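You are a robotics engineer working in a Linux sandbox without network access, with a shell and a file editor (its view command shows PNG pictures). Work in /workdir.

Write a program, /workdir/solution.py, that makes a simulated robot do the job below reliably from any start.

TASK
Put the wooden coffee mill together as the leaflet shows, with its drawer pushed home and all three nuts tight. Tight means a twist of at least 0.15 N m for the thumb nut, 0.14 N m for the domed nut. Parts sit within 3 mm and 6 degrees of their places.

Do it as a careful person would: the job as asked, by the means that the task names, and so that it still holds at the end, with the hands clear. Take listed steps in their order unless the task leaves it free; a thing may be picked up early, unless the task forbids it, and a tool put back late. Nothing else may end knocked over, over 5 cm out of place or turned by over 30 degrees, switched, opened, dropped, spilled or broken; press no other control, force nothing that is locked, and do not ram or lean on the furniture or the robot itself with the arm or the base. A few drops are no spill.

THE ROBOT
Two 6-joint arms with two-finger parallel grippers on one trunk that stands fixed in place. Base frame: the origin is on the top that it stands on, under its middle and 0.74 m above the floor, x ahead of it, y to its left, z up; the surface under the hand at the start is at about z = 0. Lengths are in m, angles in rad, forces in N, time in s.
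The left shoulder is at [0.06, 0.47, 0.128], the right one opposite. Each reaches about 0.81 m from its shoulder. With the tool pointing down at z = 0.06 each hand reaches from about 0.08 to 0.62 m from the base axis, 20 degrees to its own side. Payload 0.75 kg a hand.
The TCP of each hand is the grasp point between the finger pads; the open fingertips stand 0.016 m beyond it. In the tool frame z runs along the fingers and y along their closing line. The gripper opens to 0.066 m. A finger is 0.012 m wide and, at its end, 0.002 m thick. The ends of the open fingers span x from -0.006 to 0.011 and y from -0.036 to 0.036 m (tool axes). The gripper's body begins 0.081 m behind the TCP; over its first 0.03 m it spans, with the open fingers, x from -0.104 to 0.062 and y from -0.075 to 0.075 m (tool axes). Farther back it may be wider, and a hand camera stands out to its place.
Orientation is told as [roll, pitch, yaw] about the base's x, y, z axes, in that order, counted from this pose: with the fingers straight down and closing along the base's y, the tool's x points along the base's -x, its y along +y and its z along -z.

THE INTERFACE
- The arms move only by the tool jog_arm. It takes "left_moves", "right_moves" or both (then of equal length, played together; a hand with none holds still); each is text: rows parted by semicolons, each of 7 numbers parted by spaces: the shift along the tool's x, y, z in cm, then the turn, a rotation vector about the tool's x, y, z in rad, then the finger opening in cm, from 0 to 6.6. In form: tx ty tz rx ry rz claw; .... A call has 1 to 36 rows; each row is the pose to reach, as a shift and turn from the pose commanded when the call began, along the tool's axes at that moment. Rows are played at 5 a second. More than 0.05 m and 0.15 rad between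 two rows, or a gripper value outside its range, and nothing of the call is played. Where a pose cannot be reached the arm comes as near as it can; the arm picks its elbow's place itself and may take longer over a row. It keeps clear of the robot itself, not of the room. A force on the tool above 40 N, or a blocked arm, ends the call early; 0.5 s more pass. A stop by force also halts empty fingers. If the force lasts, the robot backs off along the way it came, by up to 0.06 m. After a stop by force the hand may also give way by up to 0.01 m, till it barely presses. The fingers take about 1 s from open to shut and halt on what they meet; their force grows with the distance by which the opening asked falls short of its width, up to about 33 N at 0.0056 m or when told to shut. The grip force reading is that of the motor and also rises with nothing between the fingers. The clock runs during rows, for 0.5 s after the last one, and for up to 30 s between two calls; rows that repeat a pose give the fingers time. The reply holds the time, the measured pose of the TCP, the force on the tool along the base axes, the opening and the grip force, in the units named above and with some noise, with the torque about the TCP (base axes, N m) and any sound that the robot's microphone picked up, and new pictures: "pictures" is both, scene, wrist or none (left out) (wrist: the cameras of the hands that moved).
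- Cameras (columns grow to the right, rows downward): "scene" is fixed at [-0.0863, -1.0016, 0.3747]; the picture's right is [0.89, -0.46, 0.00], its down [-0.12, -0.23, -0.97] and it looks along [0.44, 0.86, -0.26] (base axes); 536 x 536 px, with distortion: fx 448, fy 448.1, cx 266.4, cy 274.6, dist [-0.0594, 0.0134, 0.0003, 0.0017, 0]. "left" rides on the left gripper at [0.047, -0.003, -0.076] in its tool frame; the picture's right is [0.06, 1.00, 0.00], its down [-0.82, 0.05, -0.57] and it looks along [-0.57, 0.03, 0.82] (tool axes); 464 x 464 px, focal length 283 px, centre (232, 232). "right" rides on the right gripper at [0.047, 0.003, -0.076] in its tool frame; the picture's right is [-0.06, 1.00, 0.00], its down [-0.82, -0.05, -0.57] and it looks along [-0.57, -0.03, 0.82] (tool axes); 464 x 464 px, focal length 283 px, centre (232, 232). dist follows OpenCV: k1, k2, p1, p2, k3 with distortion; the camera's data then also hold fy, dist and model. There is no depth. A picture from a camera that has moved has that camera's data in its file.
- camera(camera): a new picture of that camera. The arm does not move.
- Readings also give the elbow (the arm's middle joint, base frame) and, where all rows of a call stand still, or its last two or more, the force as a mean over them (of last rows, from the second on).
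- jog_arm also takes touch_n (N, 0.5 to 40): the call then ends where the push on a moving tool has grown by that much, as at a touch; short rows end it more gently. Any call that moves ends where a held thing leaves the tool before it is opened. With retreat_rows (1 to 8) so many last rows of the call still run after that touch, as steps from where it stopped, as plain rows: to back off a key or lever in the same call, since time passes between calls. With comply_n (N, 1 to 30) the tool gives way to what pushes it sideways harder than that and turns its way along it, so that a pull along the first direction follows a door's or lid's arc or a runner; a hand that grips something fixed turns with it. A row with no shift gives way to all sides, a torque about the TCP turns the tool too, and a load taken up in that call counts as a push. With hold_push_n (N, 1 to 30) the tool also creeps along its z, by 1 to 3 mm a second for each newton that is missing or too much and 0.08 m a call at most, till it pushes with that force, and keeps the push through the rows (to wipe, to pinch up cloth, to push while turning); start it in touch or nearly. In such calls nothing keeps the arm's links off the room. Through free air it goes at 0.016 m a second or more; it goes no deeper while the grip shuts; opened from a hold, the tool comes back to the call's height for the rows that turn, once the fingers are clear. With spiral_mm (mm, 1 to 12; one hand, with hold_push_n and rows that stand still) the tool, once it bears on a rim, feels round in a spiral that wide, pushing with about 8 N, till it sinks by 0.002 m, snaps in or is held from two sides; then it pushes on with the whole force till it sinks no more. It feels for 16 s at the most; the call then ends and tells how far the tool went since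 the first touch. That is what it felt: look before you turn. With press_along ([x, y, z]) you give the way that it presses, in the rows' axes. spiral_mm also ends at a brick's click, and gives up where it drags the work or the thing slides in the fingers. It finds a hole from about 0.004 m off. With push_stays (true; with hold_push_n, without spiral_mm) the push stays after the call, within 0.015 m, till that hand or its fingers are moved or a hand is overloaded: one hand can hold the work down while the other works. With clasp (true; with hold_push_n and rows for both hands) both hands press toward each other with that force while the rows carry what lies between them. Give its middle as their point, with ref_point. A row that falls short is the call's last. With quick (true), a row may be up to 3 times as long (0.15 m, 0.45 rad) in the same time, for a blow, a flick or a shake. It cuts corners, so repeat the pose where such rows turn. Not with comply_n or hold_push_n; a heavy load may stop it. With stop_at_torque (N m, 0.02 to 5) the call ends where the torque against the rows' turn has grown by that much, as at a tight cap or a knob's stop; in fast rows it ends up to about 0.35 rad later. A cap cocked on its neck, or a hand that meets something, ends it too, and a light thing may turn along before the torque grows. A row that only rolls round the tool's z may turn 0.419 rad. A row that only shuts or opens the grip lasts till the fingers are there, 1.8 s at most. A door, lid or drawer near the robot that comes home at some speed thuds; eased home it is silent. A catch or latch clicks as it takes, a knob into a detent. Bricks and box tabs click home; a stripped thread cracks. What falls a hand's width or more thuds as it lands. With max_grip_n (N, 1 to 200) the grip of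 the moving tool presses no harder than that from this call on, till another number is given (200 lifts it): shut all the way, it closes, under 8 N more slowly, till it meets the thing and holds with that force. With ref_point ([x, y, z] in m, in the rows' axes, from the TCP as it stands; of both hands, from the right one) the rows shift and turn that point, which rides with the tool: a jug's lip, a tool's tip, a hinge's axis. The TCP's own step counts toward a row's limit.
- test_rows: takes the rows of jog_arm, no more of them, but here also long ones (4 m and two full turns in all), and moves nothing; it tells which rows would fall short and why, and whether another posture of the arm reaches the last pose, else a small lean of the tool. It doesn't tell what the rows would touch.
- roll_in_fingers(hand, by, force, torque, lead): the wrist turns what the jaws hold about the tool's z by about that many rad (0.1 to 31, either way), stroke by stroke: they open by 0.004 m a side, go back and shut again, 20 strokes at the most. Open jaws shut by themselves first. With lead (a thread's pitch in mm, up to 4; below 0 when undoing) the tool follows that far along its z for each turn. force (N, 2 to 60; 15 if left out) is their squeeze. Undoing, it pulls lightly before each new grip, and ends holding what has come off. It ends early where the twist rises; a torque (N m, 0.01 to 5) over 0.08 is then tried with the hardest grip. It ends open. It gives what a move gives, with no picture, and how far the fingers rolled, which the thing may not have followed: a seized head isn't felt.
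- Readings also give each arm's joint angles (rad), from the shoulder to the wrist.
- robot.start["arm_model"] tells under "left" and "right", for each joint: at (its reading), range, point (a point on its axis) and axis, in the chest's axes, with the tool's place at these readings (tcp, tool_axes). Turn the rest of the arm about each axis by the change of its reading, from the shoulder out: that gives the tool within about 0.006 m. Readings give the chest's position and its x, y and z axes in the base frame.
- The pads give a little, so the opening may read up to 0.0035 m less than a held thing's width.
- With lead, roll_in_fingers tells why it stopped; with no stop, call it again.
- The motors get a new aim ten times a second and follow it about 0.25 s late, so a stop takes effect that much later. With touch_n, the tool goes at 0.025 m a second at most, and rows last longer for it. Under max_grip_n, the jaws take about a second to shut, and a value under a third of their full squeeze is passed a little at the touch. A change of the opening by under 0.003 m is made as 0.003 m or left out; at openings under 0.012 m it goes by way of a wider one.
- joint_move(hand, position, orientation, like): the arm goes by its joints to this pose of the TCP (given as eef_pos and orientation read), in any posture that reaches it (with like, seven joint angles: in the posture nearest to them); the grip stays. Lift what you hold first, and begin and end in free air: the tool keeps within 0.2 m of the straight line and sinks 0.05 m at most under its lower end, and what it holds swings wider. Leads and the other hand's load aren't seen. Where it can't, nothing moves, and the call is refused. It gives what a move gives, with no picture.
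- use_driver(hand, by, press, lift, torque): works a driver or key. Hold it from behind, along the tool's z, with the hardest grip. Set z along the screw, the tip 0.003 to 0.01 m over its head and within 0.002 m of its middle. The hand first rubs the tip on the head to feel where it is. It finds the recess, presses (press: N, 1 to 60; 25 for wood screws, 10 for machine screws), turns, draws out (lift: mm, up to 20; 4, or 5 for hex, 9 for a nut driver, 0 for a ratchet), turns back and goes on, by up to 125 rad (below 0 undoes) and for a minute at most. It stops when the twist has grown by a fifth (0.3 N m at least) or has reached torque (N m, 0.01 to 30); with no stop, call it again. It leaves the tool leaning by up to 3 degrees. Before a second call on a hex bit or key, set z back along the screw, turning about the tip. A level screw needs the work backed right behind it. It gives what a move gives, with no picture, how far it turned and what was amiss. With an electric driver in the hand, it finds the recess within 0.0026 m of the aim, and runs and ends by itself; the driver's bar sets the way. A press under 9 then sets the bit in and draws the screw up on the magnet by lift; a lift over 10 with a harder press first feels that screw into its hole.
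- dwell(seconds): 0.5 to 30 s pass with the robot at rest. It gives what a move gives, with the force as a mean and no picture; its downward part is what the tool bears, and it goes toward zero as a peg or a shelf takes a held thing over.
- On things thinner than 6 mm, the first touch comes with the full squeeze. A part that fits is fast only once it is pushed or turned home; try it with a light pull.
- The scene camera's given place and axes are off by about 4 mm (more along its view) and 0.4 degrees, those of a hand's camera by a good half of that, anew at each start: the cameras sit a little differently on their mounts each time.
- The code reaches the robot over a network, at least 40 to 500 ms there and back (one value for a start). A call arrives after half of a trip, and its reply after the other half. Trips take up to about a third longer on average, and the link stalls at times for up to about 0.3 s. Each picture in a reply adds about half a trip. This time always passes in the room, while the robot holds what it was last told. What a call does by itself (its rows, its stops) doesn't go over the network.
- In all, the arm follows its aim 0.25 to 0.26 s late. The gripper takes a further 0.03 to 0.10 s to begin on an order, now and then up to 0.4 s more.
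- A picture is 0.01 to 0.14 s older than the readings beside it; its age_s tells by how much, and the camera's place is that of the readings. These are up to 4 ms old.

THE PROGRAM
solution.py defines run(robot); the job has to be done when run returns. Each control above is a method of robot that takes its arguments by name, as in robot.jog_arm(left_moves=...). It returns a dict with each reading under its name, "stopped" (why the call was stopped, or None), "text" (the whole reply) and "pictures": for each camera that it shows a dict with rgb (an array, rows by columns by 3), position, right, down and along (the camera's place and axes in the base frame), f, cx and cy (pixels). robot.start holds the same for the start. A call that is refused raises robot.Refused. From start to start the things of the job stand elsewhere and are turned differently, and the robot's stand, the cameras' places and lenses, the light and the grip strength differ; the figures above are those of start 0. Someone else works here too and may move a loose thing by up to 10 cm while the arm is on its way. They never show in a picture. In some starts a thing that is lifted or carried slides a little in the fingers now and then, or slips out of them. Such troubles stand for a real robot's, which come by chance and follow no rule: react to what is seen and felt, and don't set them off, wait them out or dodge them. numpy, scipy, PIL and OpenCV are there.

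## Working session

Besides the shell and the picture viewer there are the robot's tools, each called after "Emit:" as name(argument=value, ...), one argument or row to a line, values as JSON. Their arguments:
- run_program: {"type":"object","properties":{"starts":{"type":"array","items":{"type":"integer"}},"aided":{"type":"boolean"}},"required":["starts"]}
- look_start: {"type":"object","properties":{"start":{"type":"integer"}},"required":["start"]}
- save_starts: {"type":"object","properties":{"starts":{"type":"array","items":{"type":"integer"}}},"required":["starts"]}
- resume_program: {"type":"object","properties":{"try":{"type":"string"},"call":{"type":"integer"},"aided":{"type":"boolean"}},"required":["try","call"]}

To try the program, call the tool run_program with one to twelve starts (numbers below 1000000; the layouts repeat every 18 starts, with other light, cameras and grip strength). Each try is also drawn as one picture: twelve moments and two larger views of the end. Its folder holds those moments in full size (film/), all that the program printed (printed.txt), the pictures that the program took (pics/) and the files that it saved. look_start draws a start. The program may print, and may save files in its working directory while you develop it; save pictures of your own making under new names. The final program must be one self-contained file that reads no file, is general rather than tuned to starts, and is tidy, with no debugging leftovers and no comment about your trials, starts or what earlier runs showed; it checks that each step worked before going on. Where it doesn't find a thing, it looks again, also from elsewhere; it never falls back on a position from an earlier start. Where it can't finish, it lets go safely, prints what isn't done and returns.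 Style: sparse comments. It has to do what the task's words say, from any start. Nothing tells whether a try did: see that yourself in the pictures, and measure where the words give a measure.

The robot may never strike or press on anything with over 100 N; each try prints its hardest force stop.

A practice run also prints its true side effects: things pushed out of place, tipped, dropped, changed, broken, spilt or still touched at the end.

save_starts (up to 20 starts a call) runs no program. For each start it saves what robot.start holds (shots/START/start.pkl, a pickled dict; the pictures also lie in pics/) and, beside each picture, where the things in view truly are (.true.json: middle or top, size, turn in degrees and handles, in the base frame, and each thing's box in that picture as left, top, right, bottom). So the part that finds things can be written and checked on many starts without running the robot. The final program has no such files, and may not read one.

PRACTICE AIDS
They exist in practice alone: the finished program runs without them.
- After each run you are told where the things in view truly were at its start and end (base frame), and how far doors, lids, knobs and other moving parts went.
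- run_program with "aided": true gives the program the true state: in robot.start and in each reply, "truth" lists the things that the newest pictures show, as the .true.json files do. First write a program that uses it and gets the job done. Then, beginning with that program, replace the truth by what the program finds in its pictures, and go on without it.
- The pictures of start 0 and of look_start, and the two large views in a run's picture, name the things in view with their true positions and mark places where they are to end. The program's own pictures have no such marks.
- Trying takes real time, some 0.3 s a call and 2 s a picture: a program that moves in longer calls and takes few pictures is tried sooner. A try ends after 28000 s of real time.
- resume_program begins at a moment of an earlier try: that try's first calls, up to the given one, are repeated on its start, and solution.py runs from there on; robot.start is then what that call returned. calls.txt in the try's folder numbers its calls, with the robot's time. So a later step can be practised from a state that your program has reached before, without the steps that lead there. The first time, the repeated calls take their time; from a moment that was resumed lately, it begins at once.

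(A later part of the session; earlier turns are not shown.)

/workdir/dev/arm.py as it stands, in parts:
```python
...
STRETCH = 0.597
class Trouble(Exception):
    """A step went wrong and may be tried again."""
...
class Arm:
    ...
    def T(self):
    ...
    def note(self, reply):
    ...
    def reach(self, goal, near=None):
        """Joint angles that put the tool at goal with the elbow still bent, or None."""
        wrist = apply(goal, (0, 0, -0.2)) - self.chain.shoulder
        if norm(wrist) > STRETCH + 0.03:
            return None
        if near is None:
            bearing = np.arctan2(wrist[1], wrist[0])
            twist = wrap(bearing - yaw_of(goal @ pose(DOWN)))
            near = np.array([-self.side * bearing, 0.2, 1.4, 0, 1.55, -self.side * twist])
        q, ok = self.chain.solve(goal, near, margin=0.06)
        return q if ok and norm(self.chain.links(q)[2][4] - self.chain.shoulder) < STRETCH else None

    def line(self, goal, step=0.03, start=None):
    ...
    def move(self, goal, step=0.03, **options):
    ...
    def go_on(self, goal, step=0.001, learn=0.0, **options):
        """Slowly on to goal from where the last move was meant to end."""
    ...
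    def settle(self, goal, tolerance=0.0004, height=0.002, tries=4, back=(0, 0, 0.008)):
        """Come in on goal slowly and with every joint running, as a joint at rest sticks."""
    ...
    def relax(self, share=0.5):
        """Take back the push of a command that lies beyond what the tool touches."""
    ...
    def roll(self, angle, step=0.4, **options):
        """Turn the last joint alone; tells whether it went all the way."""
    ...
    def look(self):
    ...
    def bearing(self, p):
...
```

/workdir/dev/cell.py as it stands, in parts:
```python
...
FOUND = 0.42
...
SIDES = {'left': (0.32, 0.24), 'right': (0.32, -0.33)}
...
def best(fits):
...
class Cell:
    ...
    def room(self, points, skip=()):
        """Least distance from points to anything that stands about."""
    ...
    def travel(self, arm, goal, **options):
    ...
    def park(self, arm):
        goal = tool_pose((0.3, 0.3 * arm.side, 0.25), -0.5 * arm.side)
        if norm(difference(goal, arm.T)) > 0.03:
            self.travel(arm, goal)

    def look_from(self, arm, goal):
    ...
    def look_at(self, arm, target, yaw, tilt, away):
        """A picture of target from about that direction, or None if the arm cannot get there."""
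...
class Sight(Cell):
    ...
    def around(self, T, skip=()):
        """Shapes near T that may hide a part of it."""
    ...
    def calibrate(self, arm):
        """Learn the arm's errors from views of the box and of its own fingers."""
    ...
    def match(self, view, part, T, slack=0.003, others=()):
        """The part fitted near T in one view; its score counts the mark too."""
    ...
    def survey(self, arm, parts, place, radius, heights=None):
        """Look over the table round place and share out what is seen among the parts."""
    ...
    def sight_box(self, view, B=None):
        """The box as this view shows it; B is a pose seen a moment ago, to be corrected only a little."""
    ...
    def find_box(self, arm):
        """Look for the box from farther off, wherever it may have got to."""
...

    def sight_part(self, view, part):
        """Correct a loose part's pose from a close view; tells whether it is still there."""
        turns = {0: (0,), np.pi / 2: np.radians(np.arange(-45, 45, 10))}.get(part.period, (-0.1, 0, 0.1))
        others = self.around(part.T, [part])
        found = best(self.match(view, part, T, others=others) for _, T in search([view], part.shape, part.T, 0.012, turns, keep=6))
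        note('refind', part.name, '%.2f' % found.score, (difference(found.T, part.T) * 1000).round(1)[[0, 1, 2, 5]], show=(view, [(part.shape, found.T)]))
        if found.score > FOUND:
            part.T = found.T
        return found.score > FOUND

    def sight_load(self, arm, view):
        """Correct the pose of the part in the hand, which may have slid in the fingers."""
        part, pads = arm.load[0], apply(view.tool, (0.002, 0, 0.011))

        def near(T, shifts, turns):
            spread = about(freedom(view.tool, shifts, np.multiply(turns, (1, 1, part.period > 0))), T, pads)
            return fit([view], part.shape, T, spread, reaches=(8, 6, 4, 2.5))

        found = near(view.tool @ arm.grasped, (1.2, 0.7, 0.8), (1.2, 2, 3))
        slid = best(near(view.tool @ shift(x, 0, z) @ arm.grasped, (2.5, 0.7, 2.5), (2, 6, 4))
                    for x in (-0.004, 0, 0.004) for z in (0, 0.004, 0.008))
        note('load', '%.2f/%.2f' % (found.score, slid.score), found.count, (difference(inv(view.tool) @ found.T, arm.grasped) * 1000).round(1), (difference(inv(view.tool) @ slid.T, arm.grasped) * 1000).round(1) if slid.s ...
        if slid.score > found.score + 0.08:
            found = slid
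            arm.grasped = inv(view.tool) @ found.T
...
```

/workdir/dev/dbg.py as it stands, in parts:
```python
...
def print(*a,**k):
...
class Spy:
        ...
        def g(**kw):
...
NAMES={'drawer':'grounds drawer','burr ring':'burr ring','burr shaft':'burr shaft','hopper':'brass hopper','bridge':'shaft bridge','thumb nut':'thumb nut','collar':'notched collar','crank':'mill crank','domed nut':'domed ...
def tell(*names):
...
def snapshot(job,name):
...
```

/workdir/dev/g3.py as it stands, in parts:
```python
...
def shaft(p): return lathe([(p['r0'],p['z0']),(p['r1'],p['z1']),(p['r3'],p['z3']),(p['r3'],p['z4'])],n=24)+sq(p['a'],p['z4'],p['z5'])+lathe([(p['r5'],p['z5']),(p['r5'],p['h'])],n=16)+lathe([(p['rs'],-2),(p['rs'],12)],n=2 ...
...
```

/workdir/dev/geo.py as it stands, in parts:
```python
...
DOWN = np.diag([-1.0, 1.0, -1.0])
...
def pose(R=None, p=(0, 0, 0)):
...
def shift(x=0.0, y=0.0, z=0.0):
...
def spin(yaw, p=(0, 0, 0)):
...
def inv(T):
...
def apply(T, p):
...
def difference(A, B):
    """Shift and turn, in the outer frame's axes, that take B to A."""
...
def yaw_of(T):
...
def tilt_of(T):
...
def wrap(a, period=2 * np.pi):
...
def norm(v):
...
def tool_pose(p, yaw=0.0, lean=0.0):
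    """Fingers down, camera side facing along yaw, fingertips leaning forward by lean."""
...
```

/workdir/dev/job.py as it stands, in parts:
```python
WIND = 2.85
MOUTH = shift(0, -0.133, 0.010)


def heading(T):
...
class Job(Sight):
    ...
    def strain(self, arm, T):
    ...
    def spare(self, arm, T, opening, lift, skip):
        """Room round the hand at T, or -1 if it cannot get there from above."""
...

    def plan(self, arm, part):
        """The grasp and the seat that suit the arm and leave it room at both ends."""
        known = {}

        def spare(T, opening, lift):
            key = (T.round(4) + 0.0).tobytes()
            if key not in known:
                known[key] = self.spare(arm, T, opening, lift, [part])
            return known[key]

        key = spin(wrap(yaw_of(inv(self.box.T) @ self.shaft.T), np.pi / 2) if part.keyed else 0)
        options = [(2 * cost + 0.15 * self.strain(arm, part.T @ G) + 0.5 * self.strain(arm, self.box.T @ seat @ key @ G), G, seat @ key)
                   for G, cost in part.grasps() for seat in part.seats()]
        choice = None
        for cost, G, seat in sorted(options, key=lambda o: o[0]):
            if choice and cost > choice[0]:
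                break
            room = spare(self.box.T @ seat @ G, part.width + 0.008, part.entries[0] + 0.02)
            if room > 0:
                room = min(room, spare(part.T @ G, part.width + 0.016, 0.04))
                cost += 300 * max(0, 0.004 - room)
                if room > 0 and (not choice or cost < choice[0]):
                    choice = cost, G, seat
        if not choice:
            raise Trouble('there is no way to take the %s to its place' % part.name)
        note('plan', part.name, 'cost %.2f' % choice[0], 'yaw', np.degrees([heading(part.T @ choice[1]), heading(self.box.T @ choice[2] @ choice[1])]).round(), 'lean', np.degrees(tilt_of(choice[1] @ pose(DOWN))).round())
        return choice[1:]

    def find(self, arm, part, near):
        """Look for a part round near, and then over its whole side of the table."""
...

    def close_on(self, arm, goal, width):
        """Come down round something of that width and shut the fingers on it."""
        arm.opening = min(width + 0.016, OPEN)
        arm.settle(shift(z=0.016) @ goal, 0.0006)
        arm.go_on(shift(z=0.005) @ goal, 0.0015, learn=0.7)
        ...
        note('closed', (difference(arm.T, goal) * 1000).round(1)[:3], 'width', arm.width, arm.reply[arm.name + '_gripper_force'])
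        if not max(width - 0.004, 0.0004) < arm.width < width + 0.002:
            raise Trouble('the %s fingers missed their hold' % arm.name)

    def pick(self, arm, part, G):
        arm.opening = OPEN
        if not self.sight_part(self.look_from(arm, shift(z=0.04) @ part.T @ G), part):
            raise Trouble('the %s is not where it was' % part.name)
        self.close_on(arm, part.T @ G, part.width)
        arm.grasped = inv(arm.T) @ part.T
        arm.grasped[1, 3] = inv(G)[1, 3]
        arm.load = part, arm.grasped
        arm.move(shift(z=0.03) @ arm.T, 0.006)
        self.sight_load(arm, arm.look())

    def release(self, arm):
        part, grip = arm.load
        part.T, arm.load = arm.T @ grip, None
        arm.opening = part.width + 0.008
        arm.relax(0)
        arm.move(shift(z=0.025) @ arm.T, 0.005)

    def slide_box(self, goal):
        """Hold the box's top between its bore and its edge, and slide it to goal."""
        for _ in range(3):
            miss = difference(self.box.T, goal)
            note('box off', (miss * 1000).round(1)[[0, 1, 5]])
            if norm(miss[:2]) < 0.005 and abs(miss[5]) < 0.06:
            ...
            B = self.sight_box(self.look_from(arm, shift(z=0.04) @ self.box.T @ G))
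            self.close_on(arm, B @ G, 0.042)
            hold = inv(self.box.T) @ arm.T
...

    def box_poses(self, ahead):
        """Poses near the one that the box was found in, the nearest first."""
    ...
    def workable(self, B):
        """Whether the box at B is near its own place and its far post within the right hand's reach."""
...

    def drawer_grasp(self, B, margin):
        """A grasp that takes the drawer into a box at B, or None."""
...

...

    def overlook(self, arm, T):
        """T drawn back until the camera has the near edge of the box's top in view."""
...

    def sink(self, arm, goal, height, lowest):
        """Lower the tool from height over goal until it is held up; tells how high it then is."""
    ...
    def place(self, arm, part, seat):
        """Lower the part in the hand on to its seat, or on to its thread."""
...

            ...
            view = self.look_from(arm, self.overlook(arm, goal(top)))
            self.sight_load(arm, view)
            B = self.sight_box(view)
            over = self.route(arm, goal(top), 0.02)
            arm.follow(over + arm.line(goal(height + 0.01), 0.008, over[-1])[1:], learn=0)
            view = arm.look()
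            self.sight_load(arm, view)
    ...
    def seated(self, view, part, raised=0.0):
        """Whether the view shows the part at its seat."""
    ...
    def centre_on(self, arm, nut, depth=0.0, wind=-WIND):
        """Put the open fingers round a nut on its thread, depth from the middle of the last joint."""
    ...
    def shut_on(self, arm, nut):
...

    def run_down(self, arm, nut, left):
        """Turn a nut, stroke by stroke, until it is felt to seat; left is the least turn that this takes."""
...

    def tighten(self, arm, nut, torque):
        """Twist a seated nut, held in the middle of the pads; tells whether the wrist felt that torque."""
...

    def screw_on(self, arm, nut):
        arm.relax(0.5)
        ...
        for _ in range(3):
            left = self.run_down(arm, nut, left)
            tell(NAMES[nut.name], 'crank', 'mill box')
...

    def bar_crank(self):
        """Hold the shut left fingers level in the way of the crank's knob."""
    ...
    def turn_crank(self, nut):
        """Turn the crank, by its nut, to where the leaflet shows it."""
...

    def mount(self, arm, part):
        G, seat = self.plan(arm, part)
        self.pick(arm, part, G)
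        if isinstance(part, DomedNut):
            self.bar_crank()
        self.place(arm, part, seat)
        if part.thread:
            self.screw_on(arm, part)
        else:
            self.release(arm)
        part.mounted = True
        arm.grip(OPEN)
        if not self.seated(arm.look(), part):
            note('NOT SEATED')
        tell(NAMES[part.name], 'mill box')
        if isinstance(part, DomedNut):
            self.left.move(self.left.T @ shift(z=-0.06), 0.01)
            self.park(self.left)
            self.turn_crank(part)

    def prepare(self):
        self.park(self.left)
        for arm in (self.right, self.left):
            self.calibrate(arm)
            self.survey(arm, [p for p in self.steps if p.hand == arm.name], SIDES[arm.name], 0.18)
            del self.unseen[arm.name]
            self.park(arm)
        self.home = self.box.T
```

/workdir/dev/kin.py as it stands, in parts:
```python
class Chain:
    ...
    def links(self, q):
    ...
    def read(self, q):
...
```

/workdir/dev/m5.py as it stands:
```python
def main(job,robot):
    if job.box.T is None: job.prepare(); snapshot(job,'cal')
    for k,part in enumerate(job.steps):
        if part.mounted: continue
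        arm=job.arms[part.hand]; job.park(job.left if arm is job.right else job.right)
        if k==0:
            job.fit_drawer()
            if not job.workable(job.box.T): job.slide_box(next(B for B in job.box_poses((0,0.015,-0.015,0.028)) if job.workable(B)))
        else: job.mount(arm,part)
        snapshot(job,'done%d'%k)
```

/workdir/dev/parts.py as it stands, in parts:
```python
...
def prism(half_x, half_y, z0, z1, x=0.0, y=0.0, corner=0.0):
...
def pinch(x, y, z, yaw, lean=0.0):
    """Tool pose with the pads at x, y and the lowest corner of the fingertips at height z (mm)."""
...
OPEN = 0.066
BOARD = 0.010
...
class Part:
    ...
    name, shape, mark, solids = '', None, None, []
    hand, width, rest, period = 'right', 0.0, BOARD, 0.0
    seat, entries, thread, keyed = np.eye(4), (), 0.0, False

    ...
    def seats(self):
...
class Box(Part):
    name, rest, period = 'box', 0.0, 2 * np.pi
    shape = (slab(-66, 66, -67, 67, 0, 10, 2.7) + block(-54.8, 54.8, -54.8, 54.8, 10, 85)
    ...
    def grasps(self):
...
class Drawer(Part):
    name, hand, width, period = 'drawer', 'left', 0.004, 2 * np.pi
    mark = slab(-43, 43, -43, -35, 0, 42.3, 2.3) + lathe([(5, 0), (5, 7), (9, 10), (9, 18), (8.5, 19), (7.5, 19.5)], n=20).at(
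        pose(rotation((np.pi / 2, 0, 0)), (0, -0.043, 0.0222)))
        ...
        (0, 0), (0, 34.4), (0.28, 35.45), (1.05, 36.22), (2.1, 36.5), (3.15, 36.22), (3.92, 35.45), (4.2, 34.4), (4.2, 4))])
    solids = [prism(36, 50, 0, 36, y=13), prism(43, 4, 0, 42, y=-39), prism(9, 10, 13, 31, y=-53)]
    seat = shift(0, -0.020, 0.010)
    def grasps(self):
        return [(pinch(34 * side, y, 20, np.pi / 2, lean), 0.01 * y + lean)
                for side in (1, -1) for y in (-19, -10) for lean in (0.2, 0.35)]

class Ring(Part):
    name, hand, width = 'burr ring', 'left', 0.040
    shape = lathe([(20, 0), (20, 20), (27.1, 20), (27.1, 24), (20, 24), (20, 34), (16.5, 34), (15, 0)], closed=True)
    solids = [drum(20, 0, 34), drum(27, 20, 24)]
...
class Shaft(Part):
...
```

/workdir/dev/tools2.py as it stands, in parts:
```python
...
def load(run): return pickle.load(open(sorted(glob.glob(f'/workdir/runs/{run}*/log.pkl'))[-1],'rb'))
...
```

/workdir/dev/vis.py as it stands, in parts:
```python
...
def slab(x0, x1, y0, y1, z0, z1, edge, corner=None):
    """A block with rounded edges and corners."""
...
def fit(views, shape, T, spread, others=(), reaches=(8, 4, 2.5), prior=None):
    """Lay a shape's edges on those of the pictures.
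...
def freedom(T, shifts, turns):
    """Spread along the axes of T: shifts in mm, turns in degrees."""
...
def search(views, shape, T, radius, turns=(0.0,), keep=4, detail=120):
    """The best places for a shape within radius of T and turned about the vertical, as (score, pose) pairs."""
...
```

```bash
cd /workdir; export OMP_NUM_THREADS=1; python3 - <<'E'
s=open('dev/parts.py').read()
s=s.replace("slab(-43, 43, -43, -35, 0, 42.3, 2.3)","slab(-43, 43, -43, -35, 0, 43.5, 2.3)").replace("prism(43, 4, 0, 42, y=-39)","prism(43, 4, 0, 44, y=-39)")
open('dev/parts.py','w').write(s)

s=open('dev/cell.py').read()
s=s.replace("""        goal = tool_pose((0.3, 0.3 * arm.side, 0.25), -0.5 * arm.side)
        if norm""","""        \"\"\"Out of the other hand's way, with the box in view.\"\"\"
        arm.opening = OPEN
        goal = tool_pose((0.3, 0.3 * arm.side, 0.25), -1.7 * arm.side, 0.2)
        if norm""")
old=s[s.index("    def sight_part(self"):s.index("    def sight_load(self")]
new='''    def sight_part(self, view, part):
        """A loose part's pose, corrected from a close view."""
        turns = {0: (0,), np.pi / 2: np.radians(np.arange(-45, 45, 10))}.get(part.period, (-0.1, 0, 0.1))
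        others = self.around(part.T, [part])
        found = best(self.match(view, part, T, others=others) for _, T in search([view], part.shape, part.T, 0.012, turns, keep=6))
        note('refind', part.name, '%.2f' % found.score, (difference(found.T, part.T) * 1000).round(1)[[0, 1, 2, 5]], show=(view, [(part.shape, found.T)]))
        if found.score < FOUND:
            raise Trouble('the %s is not where it was' % part.name)
        return found.T

'''
s=s.replace(old,new)
open('dev/cell.py','w').write(s)

s=open('dev/job.py').read()
old=s[s.index("    def pick(self"):s.index("    def release(self")]
new='''    def pick(self, arm, part, G):
        arm.opening = OPEN
        part.T = self.sight_part(self.look_from(arm, shift(z=0.04) @ part.T @ G), part)
        arm.opening = max(part.width + 0.016, 0.03)
        arm.move(shift(z=0.022) @ part.T @ G, 0.008, hold=2)
        if norm(difference(self.sight_part(arm.look(), part), part.T)[:2]) > 0.003:
            raise Trouble('the %s has moved' % part.name)
        self.close_on(arm, part.T @ G, part.width)
        arm.grasped = inv(arm.T) @ part.T
        arm.grasped[1, 3] = inv(G)[1, 3]
        arm.load = part, arm.grasped
        arm.move(shift(z=0.03) @ arm.T, 0.006)
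        self.sight_load(arm, arm.look())

    def put_back(self, arm):
        part, grip = arm.load
        goal = part.T @ inv(grip)
        self.travel(arm, shift(z=0.03) @ goal)
        arm.settle(shift(z=0.016) @ goal)
        self.sink(arm, goal, 0.016, -0.002)
        self.release(arm)

'''
s=s.replace(old,new)
old=s[s.index("    def drawer_grasp(self"):s.index("    def overlook(self")]
new='''    def pusher(self, B, x, out, gap):
        """The tool pose with the shut fingers gap short of the drawer's front; it leans back to pass under the top."""
        lean = np.interp(out, (0, 0.045), (0.4, 0))
        return B @ shift(y=-out - gap) @ Drawer.seat @ pinch(np.copysign(25, x), 12 * lean - 53, 25, np.pi / 2, lean)

    def drawer_grasp(self, B, margin):
        """A grasp that takes the drawer into a box at B, or None."""
        arm, skip = self.left, [self.drawer, self.box]
        if self.room(apply(B @ MOUTH, self.drawer.points), skip) < margin:
            return None
        for G, _ in sorted(self.drawer.grasps(), key=lambda g: g[1]):
            poses = [B @ MOUTH @ G] + [self.pusher(B, G[0, 3], out, 0.008) for out in (0.055, 0)]
            if (all(self.spare(arm, T, 0.02, 0.05, skip) > margin + 0.006 for T in poses)
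                    and self.spare(arm, self.drawer.T @ G, 0.02, 0.04, skip) > 0.002):
                return G
        return None

    def fit_drawer(self):
        arm, drawer = self.left, self.drawer
        poses = (B for B in self.box_poses((0, 0.015, 0.028, 0.04, 0.055, 0.07, 0.085)) if self.drawer_grasp(B, 0.014) is not None)
        while (G := self.drawer_grasp(self.box.T, 0.007)) is None:
            goal = next(poses, None)
            if goal is None:
                raise Trouble('there is no room in front of the box for the drawer')
            self.slide_box(goal)
        note('drawer grasp', G[:3, 3], np.degrees(tilt_of(G @ pose(DOWN))))
        self.park(self.right)
        arm.opening = OPEN
        B = self.sight_box(self.look_from(arm, shift(z=0.02) @ self.box.T @ MOUTH @ G))
        watched = self.sight_box(self.right.look())
        self.pick(arm, drawer, G)

        def at(x, y, z=0.0):
            return B @ shift(x, y - 0.063, 0.010 + z) @ inv(arm.load[1])

        self.travel(arm, at(0, -0.070, 0.04))
        for x in (0, 0.001, -0.001, 0.002, -0.002):
            self.sight_load(arm, arm.look())
            before, watched = watched, self.sight_box(self.right.look())
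            B = watched @ inv(before) @ B if norm(difference(watched, before)[:2]) > 0.002 else B
            arm.move(at(x, -0.072, 0.006), 0.008)
            arm.settle(at(x, -0.059), 0.0005, 0.0012, back=B[:3, :3] @ (0, -0.005, 0.005))
            tell('drawer', 'mill box')
            arm.go_on(at(x, -0.043))
            pushed = difference(self.sight_box(self.right.look()), watched)
            note('in', (B[:3, :3].T @ difference(arm.T, at(x, -0.043))[:3] * 1000).round(1), (pushed * 1000).round(1))
            if norm((difference(arm.T, at(x, -0.043)) - pushed)[:2]) < 0.005:
                break
            arm.move(at(x, -0.066), 0.003)
        else:
            raise Trouble('the drawer does not go in')
        arm.go_on(at(x, -0.019 - (inv(arm.load[1]))[1, 3]), 0.003)
        self.release(arm)
        drawer.mounted, drawer.side = True, G[0, 3]

    def sight_drawer(self, view):
        """How far the drawer stands out of the box."""
        B = self.sight_box(view)
        found = best(fit([view], Drawer.mark, B @ shift(y=-out) @ Drawer.seat, freedom(B, (0.7, 3, 0.5 + 40 * out), (0.3 + 50 * out, 0.3, 0.7)),
                         [(Box.shape, B)], (6, 4, 2.5)) for out in np.arange(0, 0.08, 0.005))
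        out = -(inv(B @ Drawer.seat) @ found.T)[1, 3]
        note('drawer out %.1f' % (out * 1000), '%.2f' % found.score, found.count, show=(view, [(Drawer.shape, found.T), (Box.shape, B)]))
        if found.score < FOUND:
            self.drawer.mounted = False
            raise Trouble('the drawer is not in the box')
        self.drawer.T = self.box.T @ shift(y=-out) @ Drawer.seat
        return out

    def push_drawer(self):
        arm, x = self.left, self.drawer.side
        out = -(inv(self.box.T @ Drawer.seat) @ self.drawer.T)[1, 3]
        for _ in range(5):
            arm.opening = OPEN
            out = self.sight_drawer(self.look_from(arm, shift(z=0.04) @ self.pusher(self.box.T, x, out, 0.008 + max(0, 0.03 - out))))
            tell('drawer', 'mill box')
            if out < 0.0012:
                return
            arm.grip(0)
            arm.move(self.pusher(self.box.T, x, out, 0.008), 0.006)
            arm.move(self.pusher(self.box.T, x, 0, -0.004), 0.002)
            arm.move(shift(z=0.01) @ self.pusher(self.box.T, x, 0, 0.015), 0.006)
            out, self.drawer.T = 0, self.box.T @ Drawer.seat
        raise Trouble('the drawer does not go home')

'''
s=s.replace(old,new)
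old=s[s.index("    def mount(self"):]
new='''    def mount(self, arm, part):
        G, seat = self.plan(arm, part)
        self.pick(arm, part, G)
        self.place(arm, part, seat)
        if part.thread:
            self.start_thread(arm, part)
        else:
            self.release(arm)
        part.mounted = True

    def check(self, arm, part):
        arm.grip(OPEN)
        if not self.seated(arm.look(), part):
            note('NOT SEATED')
        tell(NAMES[part.name], 'mill box')

    def step(self, arm, part):
        """One step of the leaflet, taken up from wherever it has got to."""
        if part is self.drawer:
            if not part.mounted:
                self.fit_drawer()
            self.push_drawer()
            if not self.workable(self.box.T):
                self.slide_box(next(filter(self.workable, self.box_poses((0, 0.015, -0.015, 0.028))), self.home))
            return
        self.park(self.left if arm is self.right else self.right)
        if not part.mounted:
            self.mount(arm, part)
        if isinstance(part, DomedNut):
            self.bar_crank()
        if part.thread:
            self.screw_on(arm, part)
        self.check(arm, part)
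        if isinstance(part, DomedNut):
            self.left.move(self.left.T @ shift(z=-0.06), 0.01)
            self.park(self.left)
            self.turn_crank(part)

    def let_go(self, arm):
        """Put down what the hand holds and draw it back."""
        if arm.load and arm.width > arm.load[0].width - 0.004:
            arm.move(shift(z=0.03) @ arm.T, 0.006)
            self.put_back(arm)
        elif arm.load:
            arm.load[0].T, arm.load = arm.T @ arm.load[1], None
        arm.grip(min(max(arm.opening, arm.width + 0.008), OPEN))

    def complete(self, part):
        arm = self.arms[part.hand]
        for attempt in range(ATTEMPTS):
            try:
                if attempt:
                    for hand in self.arms.values():
                        self.let_go(hand)
                    self.park(self.left if arm is self.right else self.right)
                    arm.opening = OPEN
                    self.find_box(arm)
                if not part.mounted and (attempt or part.T is None):
                    self.find(arm, part, SIDES[arm.name] if part.T is None else part.T[:2, 3])
                return self.step(arm, part)
            except Trouble as trouble:
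                print('Trouble with the %s: %s.' % (part.name, trouble))
                tell(NAMES[part.name], 'mill box')
        raise Trouble('the %s is not done' % part.name)

    def prepare(self):
        self.park(self.left)
        for arm in (self.right, self.left):
            self.calibrate(arm)
            self.survey(arm, [p for p in self.steps if p.hand == arm.name], SIDES[arm.name], 0.18)
            del self.unseen[arm.name]
            self.park(arm)
        self.home = self.box.T
'''
s=s.replace(old,new)
old=s[s.index("    def screw_on(self"):s.index("        for _ in range(3):\n            left = self.run_down")]
new='''    def start_thread(self, arm, nut):
        arm.relax(0.5)
        start = arm.q[5]
        arm.roll(WIND - start, 0.25, stop_at_torque=0.1)
        nut.to_turn = 2 * np.pi * nut.thread / 0.001 - (arm.q[5] - start)
        nut.T, arm.load = self.box.T @ nut.seat, None
        arm.grip(nut.width + 0.018)
        arm.relax(0)

    def screw_on(self, arm, nut):
        above = apply(self.box.T @ nut.seat, (0, 0, 0.045))
        if norm(arm.T[:2, 3] - above[:2]) > 0.005:
            arm.opening = nut.width + 0.018
            self.travel(arm, tool_pose(above, arm.bearing(above)))
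'''
s=s.replace(old,new).replace("left = self.run_down(arm, nut, left)","self.run_down(arm, nut)")
old=s[s.index("    def run_down(self"):s.index("    def tighten(self")]
new='''    def run_down(self, arm, nut):
        """Turn a nut, stroke by stroke, until it is felt to seat."""
        self.centre_on(arm, nut)
        for _ in range(4 + int(max(nut.to_turn, 0) / (2 * WIND))):
            if not self.shut_on(arm, nut):
                self.centre_on(arm, nut)
                continue
            start = arm.q[5]
            quick = np.clip(nut.to_turn - 1, 0, WIND - start)
            free = (quick < 0.1 or arm.roll(quick, 0.25, stop_at_torque=0.1))
            free = free and (WIND - arm.q[5] < 0.1 or arm.roll(WIND - arm.q[5], 0.08, stop_at_torque=0.1))
            nut.to_turn -= arm.q[5] - start
            arm.grip(nut.width + 0.009)
            if not free:
                break
            arm.roll(-WIND - arm.q[5])
        note('run down, left %.1f' % nut.to_turn)

'''
s=s.replace(old,new).replace("WIND = 2.85\n","WIND = 2.85\nATTEMPTS = 4\n")
open('dev/job.py','w').write(s)
open('dev/m5.py','w').write('''def main(job,robot):
    if job.box.T is None: job.prepare(); snapshot(job,'cal')
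    for k,part in enumerate(job.steps):
        if k<getattr(job,'done',0): continue
        job.complete(part); job.done=k+1
        snapshot(job,'done%d'%k)
    for arm in job.arms.values(): job.park(arm)
    tell('')
''')
E
python3 dev/k1.py; ./b m5 026 cal
```

```text
0 [ 0.219 -0.058] -106.0 move [40.  0.] 0.0 [-0.034 -0.019  0.037] workable True 0.4
1 [ 0.231 -0.03 ] -102.0 move [28.  0.] 0.0 [-0.034 -0.019  0.037] workable True 0.4
2 [0.267 0.027] -93.0 move [0. 0.] 0.0 [-0.034 -0.019  0.037] workable False 0.4
3 [ 0.233 -0.046] -118.0 move [0. 0.] 0.0 [-0.034 -0.01   0.037] workable True 0.5
4 [ 0.227 -0.04 ] -83.0 move [15.  0.] 0.0 [ 0.034 -0.019  0.037] workable True 0.9
5 [ 0.259 -0.094] -92.0 move [0. 0.] 0.0 [-0.034 -0.019  0.037] workable True 0.6
6 [ 0.256 -0.089] -55.0 move [0. 0.] -21.0 [-0.034 -0.019  0.037] workable True 0.5
7 [ 0.22  -0.016] -119.0 move [0. 0.] -10.0 [-0.034 -0.019  0.037] workable True 0.4
8 [ 0.268 -0.11 ] -74.0 move [0. 0.] -21.0 [-0.034 -0.019  0.037] workable True 3.2
9 [ 0.226 -0.077] -65.0 move [40.  0.] -10.0 [-0.034 -0.019  0.037] workable True 6.2
10 [ 0.265 -0.102] -121.0 move [0. 0.] 0.0 [ 0.034 -0.019  0.037] workable True 0.3
11 [ 0.271 -0.033] -71.0 move [0. 0.] 0.0 [-0.034 -0.019  0.037] workable True 0.6
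12 [ 0.227 -0.046] -72.0 move [40.  0.] 0.0 [-0.034 -0.019  0.037] workable True 4.7
13 [ 0.243 -0.061] -63.0 move [28. 20.] 0.0 [-0.034 -0.019  0.037] workable True 5.1
14 [ 0.231 -0.081] -92.0 move [15. 20.] 0.0 [ 0.034 -0.019  0.037] workable True 1.0
15 [ 0.242 -0.041] -110.0 move [0. 0.] 0.0 [-0.034 -0.019  0.037] workable True 0.4
16 [ 0.259 -0.036] -116.0 move [0. 0.] 0.0 [-0.034 -0.019  0.037] workable True 0.4
17 [ 0.231 -0.08 ] -91.0 move [15. 20.] 0.0 [ 0.034 -0.019  0.037] workable True 1.3
/workdir/runs/026_start22/log.pkl call 59
ok 1740 lines
```

```bash
cd /workdir; export OMP_NUM_THREADS=1; python3 - <<'E'
s=open('dev/job.py').read()
s=s.replace("""        if not part.mounted:
            self.mount(arm, part)
        if isinstance(part, DomedNut):
            self.bar_crank()
""","""        if isinstance(part, DomedNut):
            self.bar_crank()
        if not part.mounted:
            self.mount(arm, part)
""")
open('dev/job.py','w').write(s)
E
./b m5 026 cal
```

```text
/workdir/runs/026_start22/log.pkl call 59
ok 1740 lines
```

Emit:
resume_program(
  try="026_start22",
  call=59,
  aided=true,
)

```text
start 22: the program ran to its end; ended at 817 s after 325 calls; force stops 0; side effects: boxmill hopper is still touched; picture: runs/028_start22/film.png
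truly, at the start (base frame, m): mill box middle [0.227, -0.039, 0.077], turned -83.0 degrees; grounds drawer middle [0.275, 0.27, 0.031], turned -85.0 degrees; burr ring middle [0.389, 0.296, 0.027], turned -85.0 degrees; burr shaft middle [0.383, 0.195, 0.075], turned -85.0 degrees; brass hopper middle [0.259, 0.133, 0.027], turned -85.0 degrees; shaft bridge middle [0.415, -0.33, 0.026], turned -90.0 degrees; notched collar middle [0.295, -0.42, 0.015], turned -90.0 degrees; mill crank middle [0.337, -0.324, 0.04], turned -90.0 degrees; domed nut middle [0.235, -0.37, 0.02], turned -90.0 degrees; thumb nut middle [0.245, -0.25, 0.016], turned -90.0 degrees; thumb nut middle [0.245, -0.31, 0.016], turned -90.0 degrees; mill fittings board middle [0.325, -0.33, 0.011], turned -90.0 degrees; box mill leaflet middle [0.581, -0.419, 0.133], turned -92.0 degrees; mill parts board middle [0.322, 0.209, 0.012], turned -85.0 degrees
truly, at the end (base frame, m): mill box middle [0.23, -0.037, 0.077], turned -82.0 degrees; grounds drawer middle [0.208, -0.041, 0.031], turned -82.0 degrees; burr ring middle [0.23, -0.037, 0.092], turned -120.0 degrees; burr shaft middle [0.231, -0.037, 0.117], turned -79.0 degrees; brass hopper middle [0.346, 0.143, 0.027], turned -80.0 degrees; shaft bridge middle [0.415, -0.33, 0.026], turned -90.0 degrees; notched collar middle [0.295, -0.42, 0.015], turned -90.0 degrees; mill crank middle [0.337, -0.324, 0.04], turned -90.0 degrees; domed nut middle [0.235, -0.37, 0.02], turned -90.0 degrees; thumb nut middle [0.245, -0.25, 0.016], turned -90.0 degrees; thumb nut middle [0.245, -0.31, 0.016], turned -90.0 degrees; mill parts board middle [0.322, 0.209, 0.012], turned -84.0 degrees; mill fittings board middle [0.325, -0.33, 0.011], turned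 -90.0 degrees; box mill leaflet middle [0.581, -0.419, 0.133], turned -92.0 degrees
```

```bash
cd /workdir; cat runs/028*/out.txt
```

```text
[60] drawer grasp [ 0.034  -0.0097  0.0373] 11.459155902616466
[63] box 0.69 591 [ 0.2 -0.3  0.8 -3.7] <0 v0>
[64] box 0.89 343 [0.  1.5 0.1 4.2] <1 v1>
[66] refind drawer 0.58 [-0.6  0.9  0.8  2.5] <2 v2>
[68] refind drawer 0.60 [ 0.  -0.3 -0.1 -0.8] <3 v3>
[75] closed [-1.1 -0.3 -0.7] width 0.003 32.2
[77] load 0.71/0.70 518 [ 0.2  0.3  0.3 -3.4 -3.7  2.8]  <4 v4>
[79] load 0.67/0.67 510 [ 0.1  0.   0.4  4.8 -7.9  5.4]  <5 v5>
[80] box 0.88 344 [-0.5 -0.9 -1.8  0.1] <6 v6>
   TRUTH mill box [0.232, -0.038] -83/0; grounds drawer [  -1 -129   31] 0/5
[87] box 0.88 336 [21.9  3.1 -2.4  3.8] <7 v7>
[87] in [0.8 0.9 0.8] [21.9  3.1 -0.5 -0.6  1.1  3.8]
[89] load 0.60/0.62 429 [ 2.3  0.2  1.5  3.5 76.3  5.9]  <8 v8>
[90] box 0.88 340 [ 0.1 -0.1 -2.4 -1.2] <9 v9>
   TRUTH mill box [0.249, -0.036] -83/0; grounds drawer [   0 -123   32] 0/0
[97] box 0.86 336 [ 0.1 -0.1 -2.9 -0.6] <10 v10>
[97] in [-0.6 -0.5  0.6] [ 0.1 -0.1 -0.4 -0.8 -0.7 -0.6]
[102] box 0.73 510 [0.7 0.1 0.6 2.4] <11 v11>
[102] drawer out 51.3 0.63 178 <12 v11>
   TRUTH mill box [0.249, -0.036] -83/0; grounds drawer [  1 -73  31] 0/5
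[108] box 0.24 600 [ 16.2  12.   -0.3 -94.6] <13 v12>
Trouble with the drawer: the box is not where it was.
   TRUTH mill box [0.296, -0.025] -77/0; grounds drawer [  0 -68  31] 0/2
[112] find box 0.65 430 [ 46.8  11.7  -0.  104.2] <14 v13>
[114] box 0.65 617 [2.  1.2 0.6 8.3] <15 v14>
[114] drawer out 48.8 0.54 265 <16 v14>
   TRUTH mill box [0.296, -0.025] -77/0; grounds drawer [  0 -68  31] 0/2
[120] box 0.68 630 [-1.  -0.6  0.9 -7.2] <17 v15>
[120] drawer out 0.5 0.45 174 <18 v15>
   TRUTH mill box [0.297, -0.024] -77/0; grounds drawer [  2 -20  31] 0/0
[120] box off [ 70.3  15.5 110.2]
[122] box 0.73 453 [0.1 0.6 0.3 6.3] <19 v16>
[129] closed [ 0.2 -0.4  1.6] width 0.0422 32.3
[133] box 0.78 345 [ 3.1 -0.4  0.4 15.1] <20 v17>
[133] box off [ 3.   1.1 15.8]
== STATE done0 call 133 t None
[133] plan burr ring cost 0.00 yaw [-30. -67.] lean 0.0
[135] refind burr ring 0.57 [-1.3  0.9  0.1  0. ] <21 v18>
[137] refind burr ring 0.53 [-0.6  0.1  0.5 -0. ] <22 v19>
[146] closed [-0.   0.4 -0.7] width 0.053 32.1
Trouble with the burr ring: the left fingers missed their hold.
   TRUTH mill box [0.23, -0.039] -82/0; burr ring [-311  204   27] -1/0
[150] find box 0.66 447 [-0.8 -0.6 -0.4 -1.4] <23 v20>
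[158] survey burr ring 0.64 0.57 0.20 0.20 0.20
[158] plan burr ring cost 0.00 yaw [-30. -68.] lean 0.0
[160] refind burr ring 0.52 [-0.1  1.   0.1  0. ] <24 v25>
[162] refind burr ring 0.52 [-0.1  0.1  0.5 -0. ] <25 v26>
[170] closed [0.3 0.2 0.1] width 0.0467 11.9
Trouble with the burr ring: the left fingers missed their hold.
   TRUTH mill box [0.23, -0.039] -82/0; burr ring [-308  203   28] -1/3
[174] find box 0.67 452 [-0.  -0.2 -0.2  0.3] <26 v27>
[182] survey burr ring 0.64 0.58 0.22 0.21 0.21
[182] plan burr ring cost 0.00 yaw [-30. -68.] lean 0.0
[184] refind burr ring 0.53 [-0.4  0.8  0.   0. ] <27 v32>
[186] refind burr ring 0.54 [-0.1  0.   0.5 -0. ] <28 v33>
[192] closed [-1.2  0.1 -1. ] width 0.053 31.4
Trouble with the burr ring: the left fingers missed their hold.
   TRUTH mill box [0.23, -0.039] -82/0; burr ring [-309  203   27] -1/0
[196] find box 0.67 457 [ 0.4  0.1 -0.3  1.3] <29 v34>
[204] survey burr ring 0.64 0.57 0.21 0.21 0.21
[204] plan burr ring cost 0.00 yaw [-30. -67.] lean 0.0
[206] refind burr ring 0.54 [-0.2  0.8  0.   0. ] <30 v39>
[208] refind burr ring 0.55 [ 0.   0.2  0.4 -0. ] <31 v40>
[214] closed [-0.7 -0.7  0.3] width 0.0392 31.5
[216] load 0.60/0.60 416 [-0.5  0.3 -0.1 -5.3 -8.6  0. ]  <32 v41>
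[218] load 0.58/0.58 408 [ 1.1  0.1 -0.5  2.7 46.  -0. ]  <33 v42>
[218] box 0.61 470 [ 0.4  0.6  0.1 -0.9] <34 v42>
[220] load 0.55/0.56 414 [ 1.   0.3  4.  -8.2 40.8 -0. ]  <35 v43>
[220] box 0.77 438 [0.1 0.5 0.  2.1] <36 v43>
[228] sunk to 14.4 [  0.1   0.8 -12.5  -3.6  -3.4]
[232] load 0.62/0.63 400 [  5.4   0.1  -0.1   2.7 172.5   0. ]  <37 v44>
[232] box 0.65 527 [-0.5  1.9 -0.1  2.8] <38 v44>
[234] load 0.56/0.58 401 [  5.5  -0.   -0.3   4.6 174.5  -0. ]  <39 v45>
[234] box 0.74 435 [ 0.4  0.5 -0.2  2.6] <40 v45>
[245] sunk to 0.3 [ -0.1  -1.  -12.1  -7.5  -1.7]
[249] box 0.76 476 [ 0.5 -0.1  0.2 -2. ] <41 v46>
[249] seated burr ring 0.63 399 [-0.5 -0.5  0.2 15.2  1.   0.1] <42 v46>
   TRUTH mill box [0.23, -0.037] -82/0; burr ring [ 0  0 92] -38/0
== STATE done1 call 249 t None
[249] plan burr shaft cost 0.11 yaw [-74. -67.] lean 10.0
[251] refind burr shaft 0.58 [ -0.5   1.7  -0.4 167.8] <43 v47>
[253] refind burr shaft 0.51 [  0.2   0.2   0.5 -54.1] <44 v48>
[259] closed [-1.   0.9  0. ] width 0.0101 32.8
[261] load 0.57/0.57 247 [-0.2  0.1 -0.5  3.2 -6.6 33.3]  <45 v49>
[263] load 0.67/0.65 240 [ -1.7  -0.1  -0.3   8.8 -17.6  40.6]  <46 v50>
[263] box 0.63 403 [-0.8 -0.3 -0.2  1. ] <47 v50>
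[265] load 0.60/0.62 238 [ -2.   -0.1   0.3   7.9 -17.9  36.2]  <48 v51>
[265] box 0.86 226 [ 0.2  0.4 -0.3  2.6] <49 v51>
[281] sunk to -0.7 [  0.3  -2.2 -28.5 -15.2  -4.9]
[285] box 0.79 432 [ 0.2 -0.1  0.1 -2.4] <50 v52>
[285] seated burr shaft 0.62 194 [-0.2 -0.1  0.1  0.3 -2.3 32.8] <51 v52>
   TRUTH mill box [0.23, -0.037] -82/0; burr shaft [  0   1 117] 3/0
== STATE done2 call 285 t None
[285] plan hopper cost 0.08 yaw [-60. -97.] lean 11.0
[287] refind hopper 0.71 [ 1.3  0.8 -0.1  0. ] <52 v53>
[289] refind hopper 0.70 [ 0.2  0.2 -0.1  0. ] <53 v54>
[294] closed [-1.1  0.5  1. ] width 0.0021 31.9
[296] load 0.66/0.67 514 [  0.1   0.7  -1.4 -27.1   1.5   0. ]  <54 v55>
[298] load 0.32/0.68 485 [  -3.4   -0.     1.2   21.3 -107.1   -0. ] [ -0.6  -0.7   7.5  13.2 -19.    0. ] <55 v56>
[298] box 0.59 351 [-0.2 -0.7  0.3 -2.5] <56 v56>
Trouble with the hopper: the left hand cannot reach there.
   TRUTH mill box [0.23, -0.037] -82/0; brass hopper [-36  11 208] -40/3
[308] sunk to -2.4 [ -2.5  -3.1 -15.6  -4.9  -1.7]
[314] find box 0.67 394 [-0.1 -0.2  0.   0.1] <57 v57>
[322] survey hopper 0.59 0.52 0.23 0.21 0.21
[322] plan hopper cost 0.10 yaw [-45. -97.] lean 11.0
[324] refind hopper 0.72 [ 0.4  1.3 -0.5  0. ] <58 v62>
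[326] refind hopper 0.68 [-0.1  0.   0.1  0. ] <59 v63>
[332] closed [0.  1.  0.8] width 0.0019 31.5
[334] load 0.46/0.67 547 [ 2.4  1.7 -0.2 -8.8 22.2  0. ] [  3.1   0.8  -1.1 -36.6  14.2   0. ] <60 v64>
[336] load 0.68/0.67 558 [ -0.1   0.2   0.3  -1.  -10.7  -0. ]  <61 v65>
[336] box 0.58 350 [0.2 0.3 0.5 2. ] <62 v65>
Trouble with the hopper: the left hand cannot reach there.
   TRUTH mill box [0.23, -0.037] -82/0; brass hopper [-40  11 215] -50/1
[347] sunk to -0.4 [-1.2 -1.1 -2.6 -6.2 -7.2]
[353] find box 0.67 391 [-0.6 -0.7  0.  -0.9] <63 v66>
[361] survey hopper 0.59 0.52 0.24 0.23 0.22
[361] plan hopper cost 0.08 yaw [-60. -97.] lean 11.0
[363] refind hopper 0.09 [ 3.9 -9.4  0.1  0. ] <64 v71>
Trouble with the hopper: the hopper is not where it was.
   TRUTH mill box [0.23, -0.037] -82/0; brass hopper [-162  141   27] 2/0
[367] find box 0.66 393 [ 0.1  0.3 -0.1 -0.8] <65 v72>
[375] survey hopper 0.55 0.52 0.22 0.20 0.19
[375] plan hopper cost 0.08 yaw [-60. -97.] lean 11.0
[377] refind hopper 0.72 [-0.6  1.3 -0.2  0. ] <66 v77>
[379] refind hopper 0.70 [ 0.   0.2  0.6 -0. ] <67 v78>
[384] closed [-0.2  0.8 -0.8] width 0.004 31.6
Trouble with the hopper: the left fingers missed their hold.
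   TRUTH mill box [0.23, -0.037] -82/0; brass hopper [-162  140   27] 2/0
Traceback (most recent call last):
  File "solution.py", line 1729, in run
    try: main(job,SPY[0])
         ~~~~^^^^^^^^^^^^
  File "solution.py", line 1736, in main
    job.complete(part); job.done=k+1
    ~~~~~~~~~~~~^^^^^^
  File "solution.py", line 1652, in complete
    raise Trouble('the %s is not done' % part.name)
<run_path>.Trouble: the hopper is not done
```

```bash
cd /workdir; export OMP_NUM_THREADS=1; cat > dev/ed.py <<'E'
def edit(name,*pairs):
    p=f'/workdir/dev/{name}.py'; s=open(p).read()
    for pair in pairs:
        if len(pair)==3:
            a,b,new=pair; i=s.index(a); j=s.index(b,i+1) if b else len(s); s=s[:i]+new+s[j:]
        else:
            assert s.count(pair[0])>=1, pair[0]
            s=s.replace(*pair)
    open(p,'w').write(s)
E
python3 - <<'E'
exec(open('dev/ed.py').read())
edit('parts',("""        return [(pinch(34 * side, y, 20, np.pi / 2, lean), 0.01 * y + lean)
                for side in (1, -1) for y in (-19, -10) for lean in (0.2, 0.35)]""","""        return [(pinch(34 * side, -19, 20, np.pi / 2, 0.21), 0) for side in (1, -1)]"""),
("    hand, width, rest, period = 'right', 0.0, BOARD, 0.0\n","    hand, width, gap, rest, period = 'right', 0.0, 0.016, BOARD, 0.0\n"),
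("    name, hand, width = 'burr ring', 'left', 0.040\n","    name, hand, width, gap = 'burr ring', 'left', 0.040, 0.009\n"),
("    name, rest, period = 'box', 0.0, 2 * np.pi","    name, width, rest, period = 'box', 0.042, 0.0, 2 * np.pi"))
edit('arm',("""        return q if ok and norm(self.chain.links(q)[2][4] - self.chain.shoulder) < STRETCH else None
""","""        return q if ok and self.stretch(q) < STRETCH else None

    def stretch(self, q):
        return norm(self.chain.links(q)[2][4] - self.chain.shoulder)
"""))
edit('job',
("    def plan(self","    def find(self",'''    def plan(self, arm, part):
        """The grasp and the seat that suit the arm and leave it room at both ends; a part in the hand keeps its grasp."""
        known = {}

        def burden(T, opening, lift):
            key = (T.round(4) + 0.0).tobytes()
            if key not in known:
                room = self.spare(arm, T, opening, lift, [part])
                known[key] = np.inf if room <= 0 else (300 * max(0, 0.004 - room)
                                                       + 40 * max(0, arm.stretch(arm.reach(shift(z=lift) @ T)) - 0.575))
            return known[key]

        key = spin(wrap(yaw_of(inv(self.box.T) @ self.shaft.T), np.pi / 2) if part.keyed else 0)
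        options = [(2 * cost + 0.15 * self.strain(arm, part.T @ G) + 0.5 * self.strain(arm, self.box.T @ seat @ key @ G), G, seat @ key)
                   for G, cost in ([(inv(arm.load[1]), 0)] if arm.load else part.grasps()) for seat in part.seats()]
        choice = np.inf, None, None
        for cost, G, seat in sorted(options, key=lambda o: o[0]):
            if cost < choice[0]:
                cost += burden(self.box.T @ seat @ G, part.width + 0.008, part.entries[0] + 0.02)
            if cost < choice[0] and not arm.load:
                cost += burden(part.T @ G, part.width + part.gap, 0.04)
            if cost < choice[0]:
                choice = cost, G, seat
        if choice[1] is None:
            raise Trouble('there is no way to take the %s to its place' % part.name)
        note('plan', part.name, 'cost %.2f' % choice[0], 'yaw', np.degrees([heading(part.T @ choice[1]), heading(self.box.T @ choice[2] @ choice[1])]).round(), 'lean', np.degrees(tilt_of(choice[1] @ pose(DOWN))).round())
        return choice[1:]

'''),
("""    def close_on(self, arm, goal, width):
        \"\"\"Come down round something of that width and shut the fingers on it.\"\"\"
        arm.opening = min(width + 0.016, OPEN)
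""","""    def close_on(self, arm, goal, part):
        \"\"\"Come down round a part and shut the fingers on it.\"\"\"
        arm.opening = part.width + part.gap
"""),
("if not max(width - 0.004, 0.0004) < arm.width < width + 0.002:","if not max(part.width - 0.004, 0.0004) < arm.width < part.width + 0.004:"),
("self.close_on(arm, part.T @ G, part.width)","self.close_on(arm, part.T @ G, part)"),
("self.close_on(arm, B @ G, 0.042)","self.close_on(arm, B @ G, self.box)"),
("arm.opening = max(part.width + 0.016, 0.03)","arm.opening = max(part.width + part.gap, 0.03)"),
("for G, _ in sorted(self.drawer.grasps(), key=lambda g: g[1]):","for G, _ in self.drawer.grasps():"),
("lean = np.interp(out, (0, 0.045), (0.4, 0))","lean = np.interp(out, (0, 0.045), (0.4, 0.2))"),
("for out in (0.055, 0)]","for out in (0.045, 0)]"),
("        self.travel(arm, at(0, -0.070, 0.04))","        arm.go_on(at(x, -0.019",'''        self.travel(arm, at(0, -0.070, 0.04))
        for x in (0, 0.001, -0.001, 0.002, -0.002):
            arm.move(at(x, -0.068, 0.012), 0.006)
            before, watched = watched, self.sight_box(self.right.look())
            B = watched @ inv(before) @ B if norm(difference(watched, before)[:2]) > 0.002 else B
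            self.sight_load(arm, arm.look())
            arm.settle(at(x, -0.060, 0.003), 0.0005, 0.0012, back=B[:3, :3] @ (0, -0.004, 0.006))
            arm.go_on(at(x, -0.057, -0.001))
            tell('drawer', 'mill box')
            arm.go_on(at(x, -0.043, -0.001))
            pushed = difference(self.sight_box(self.right.look()), watched)
            note('in', (B[:3, :3].T @ difference(arm.T, at(x, -0.043))[:3] * 1000).round(1), (pushed * 1000).round(1))
            if norm((difference(arm.T, at(x, -0.043)) - pushed)[:2]) < 0.005:
                break
            arm.move(at(x, -0.066), 0.003)
        else:
            raise Trouble('the drawer does not go in')
'''),
("arm.go_on(at(x, -0.019 - (inv(arm.load[1]))[1, 3]), 0.003)","arm.go_on(at(x, -0.017 - inv(arm.load[1])[1, 3]), 0.003)"),
("""            self.sight_load(arm, view)
            B = self.sight_box(view)
            over =""","""            self.sight_load(arm, view)
            B = self.sight_box(view)
            if self.spare(arm, goal(), arm.width, top, [part]) <= 0:
                seat = self.plan(arm, part)[1]
            over ="""),
("""    def mount(self, arm, part):
""","""    def sight_key(self, arm):
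        \"\"\"How the square on the shaft is turned.\"\"\"
        arm.opening = OPEN
        top = self.box.T[:3, 3] + (0, 0, 0.15)
        view = self.look_at(arm, top, arm.bearing(top), 0.6, 0.16)
        if view:
            seat = self.sight_box(view) @ Shaft.seat
            found = best(fit([view], Shaft.mark, seat @ spin(turn), freedom(seat, (0.7, 0.7, 0.5), (0, 0, 6)),
                             self.around(seat, [self.shaft]), (4, 2.5)) for turn in self.shaft.turns(np.radians(10)))
            note('key %.0f' % np.degrees(wrap(yaw_of(inv(seat) @ found.T), np.pi / 2)), '%.2f' % found.score, found.count, show=(view, [(Shaft.shape, found.T)]))
            tell('burr shaft')
            if found.score > FOUND:
                self.shaft.T = self.box.T @ Shaft.seat @ spin(yaw_of(inv(seat) @ found.T))

    def mount(self, arm, part):
        if part.keyed:
            self.sight_key(arm)
"""),
("""        raise Trouble('the %s is not done' % part.name)
""","""        for hand in self.arms.values():
            self.let_go(hand)
        raise Trouble('the %s is not done' % part.name)
"""))
E
python3 dev/k1.py; ./b m5 026 cal
```

```text
0 [ 0.219 -0.058] -106.0 move [15.  0.] -21.0 [-0.034 -0.019  0.037] workable True 0.4
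1 [ 0.231 -0.03 ] -102.0 move [0. 0.] -21.0 [-0.034 -0.019  0.037] workable True 0.4
2 [0.267 0.027] -93.0 move [0. 0.] 0.0 [-0.034 -0.019  0.037] workable False 0.2
3 [ 0.233 -0.046] -118.0 move [0. 0.] -10.0 [-0.034 -0.019  0.037] workable True 0.4
4 [ 0.227 -0.04 ] -83.0 move [28.  0.] 0.0 [ 0.034 -0.019  0.037] workable True 0.7
5 [ 0.259 -0.094] -92.0 move [0. 0.] 0.0 [-0.034 -0.019  0.037] workable True 0.6
6 [ 0.256 -0.089] -55.0 move [15. 20.] -21.0 [-0.034 -0.019  0.037] workable True 0.9
7 [ 0.22  -0.016] -119.0 move [0. 0.] -10.0 [-0.034 -0.019  0.037] workable True 0.4
8 [ 0.268 -0.11 ] -74.0 move [0. 0.] -21.0 [-0.034 -0.019  0.037] workable True 1.4
9 [ 0.226 -0.077] -65.0 move [40.  0.] -21.0 [-0.034 -0.019  0.037] workable True 2.1
10 [ 0.265 -0.102] -121.0 move [0. 0.] 0.0 [ 0.034 -0.019  0.037] workable True 0.3
11 [ 0.271 -0.033] -71.0 move [0. 0.] 0.0 [-0.034 -0.019  0.037] workable True 0.4
12 [ 0.227 -0.046] -72.0 move [28. 20.] -10.0 [ 0.034 -0.019  0.037] workable True 1.1
13 [ 0.243 -0.061] -63.0 move [28. 20.] 0.0 [-0.034 -0.019  0.037] workable True 1.4
14 [ 0.231 -0.081] -92.0 move [15.  0.] -10.0 [ 0.034 -0.019  0.037] workable True 0.6
15 [ 0.242 -0.041] -110.0 move [0. 0.] -10.0 [-0.034 -0.019  0.037] workable True 0.4
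16 [ 0.259 -0.036] -116.0 move [0. 0.] 0.0 [-0.034 -0.019  0.037] workable True 0.3
17 [ 0.231 -0.08 ] -91.0 move [15.  0.] -10.0 [ 0.034 -0.019  0.037] workable True 0.6
/workdir/runs/026_start22/log.pkl call 59
ok 1763 lines
```

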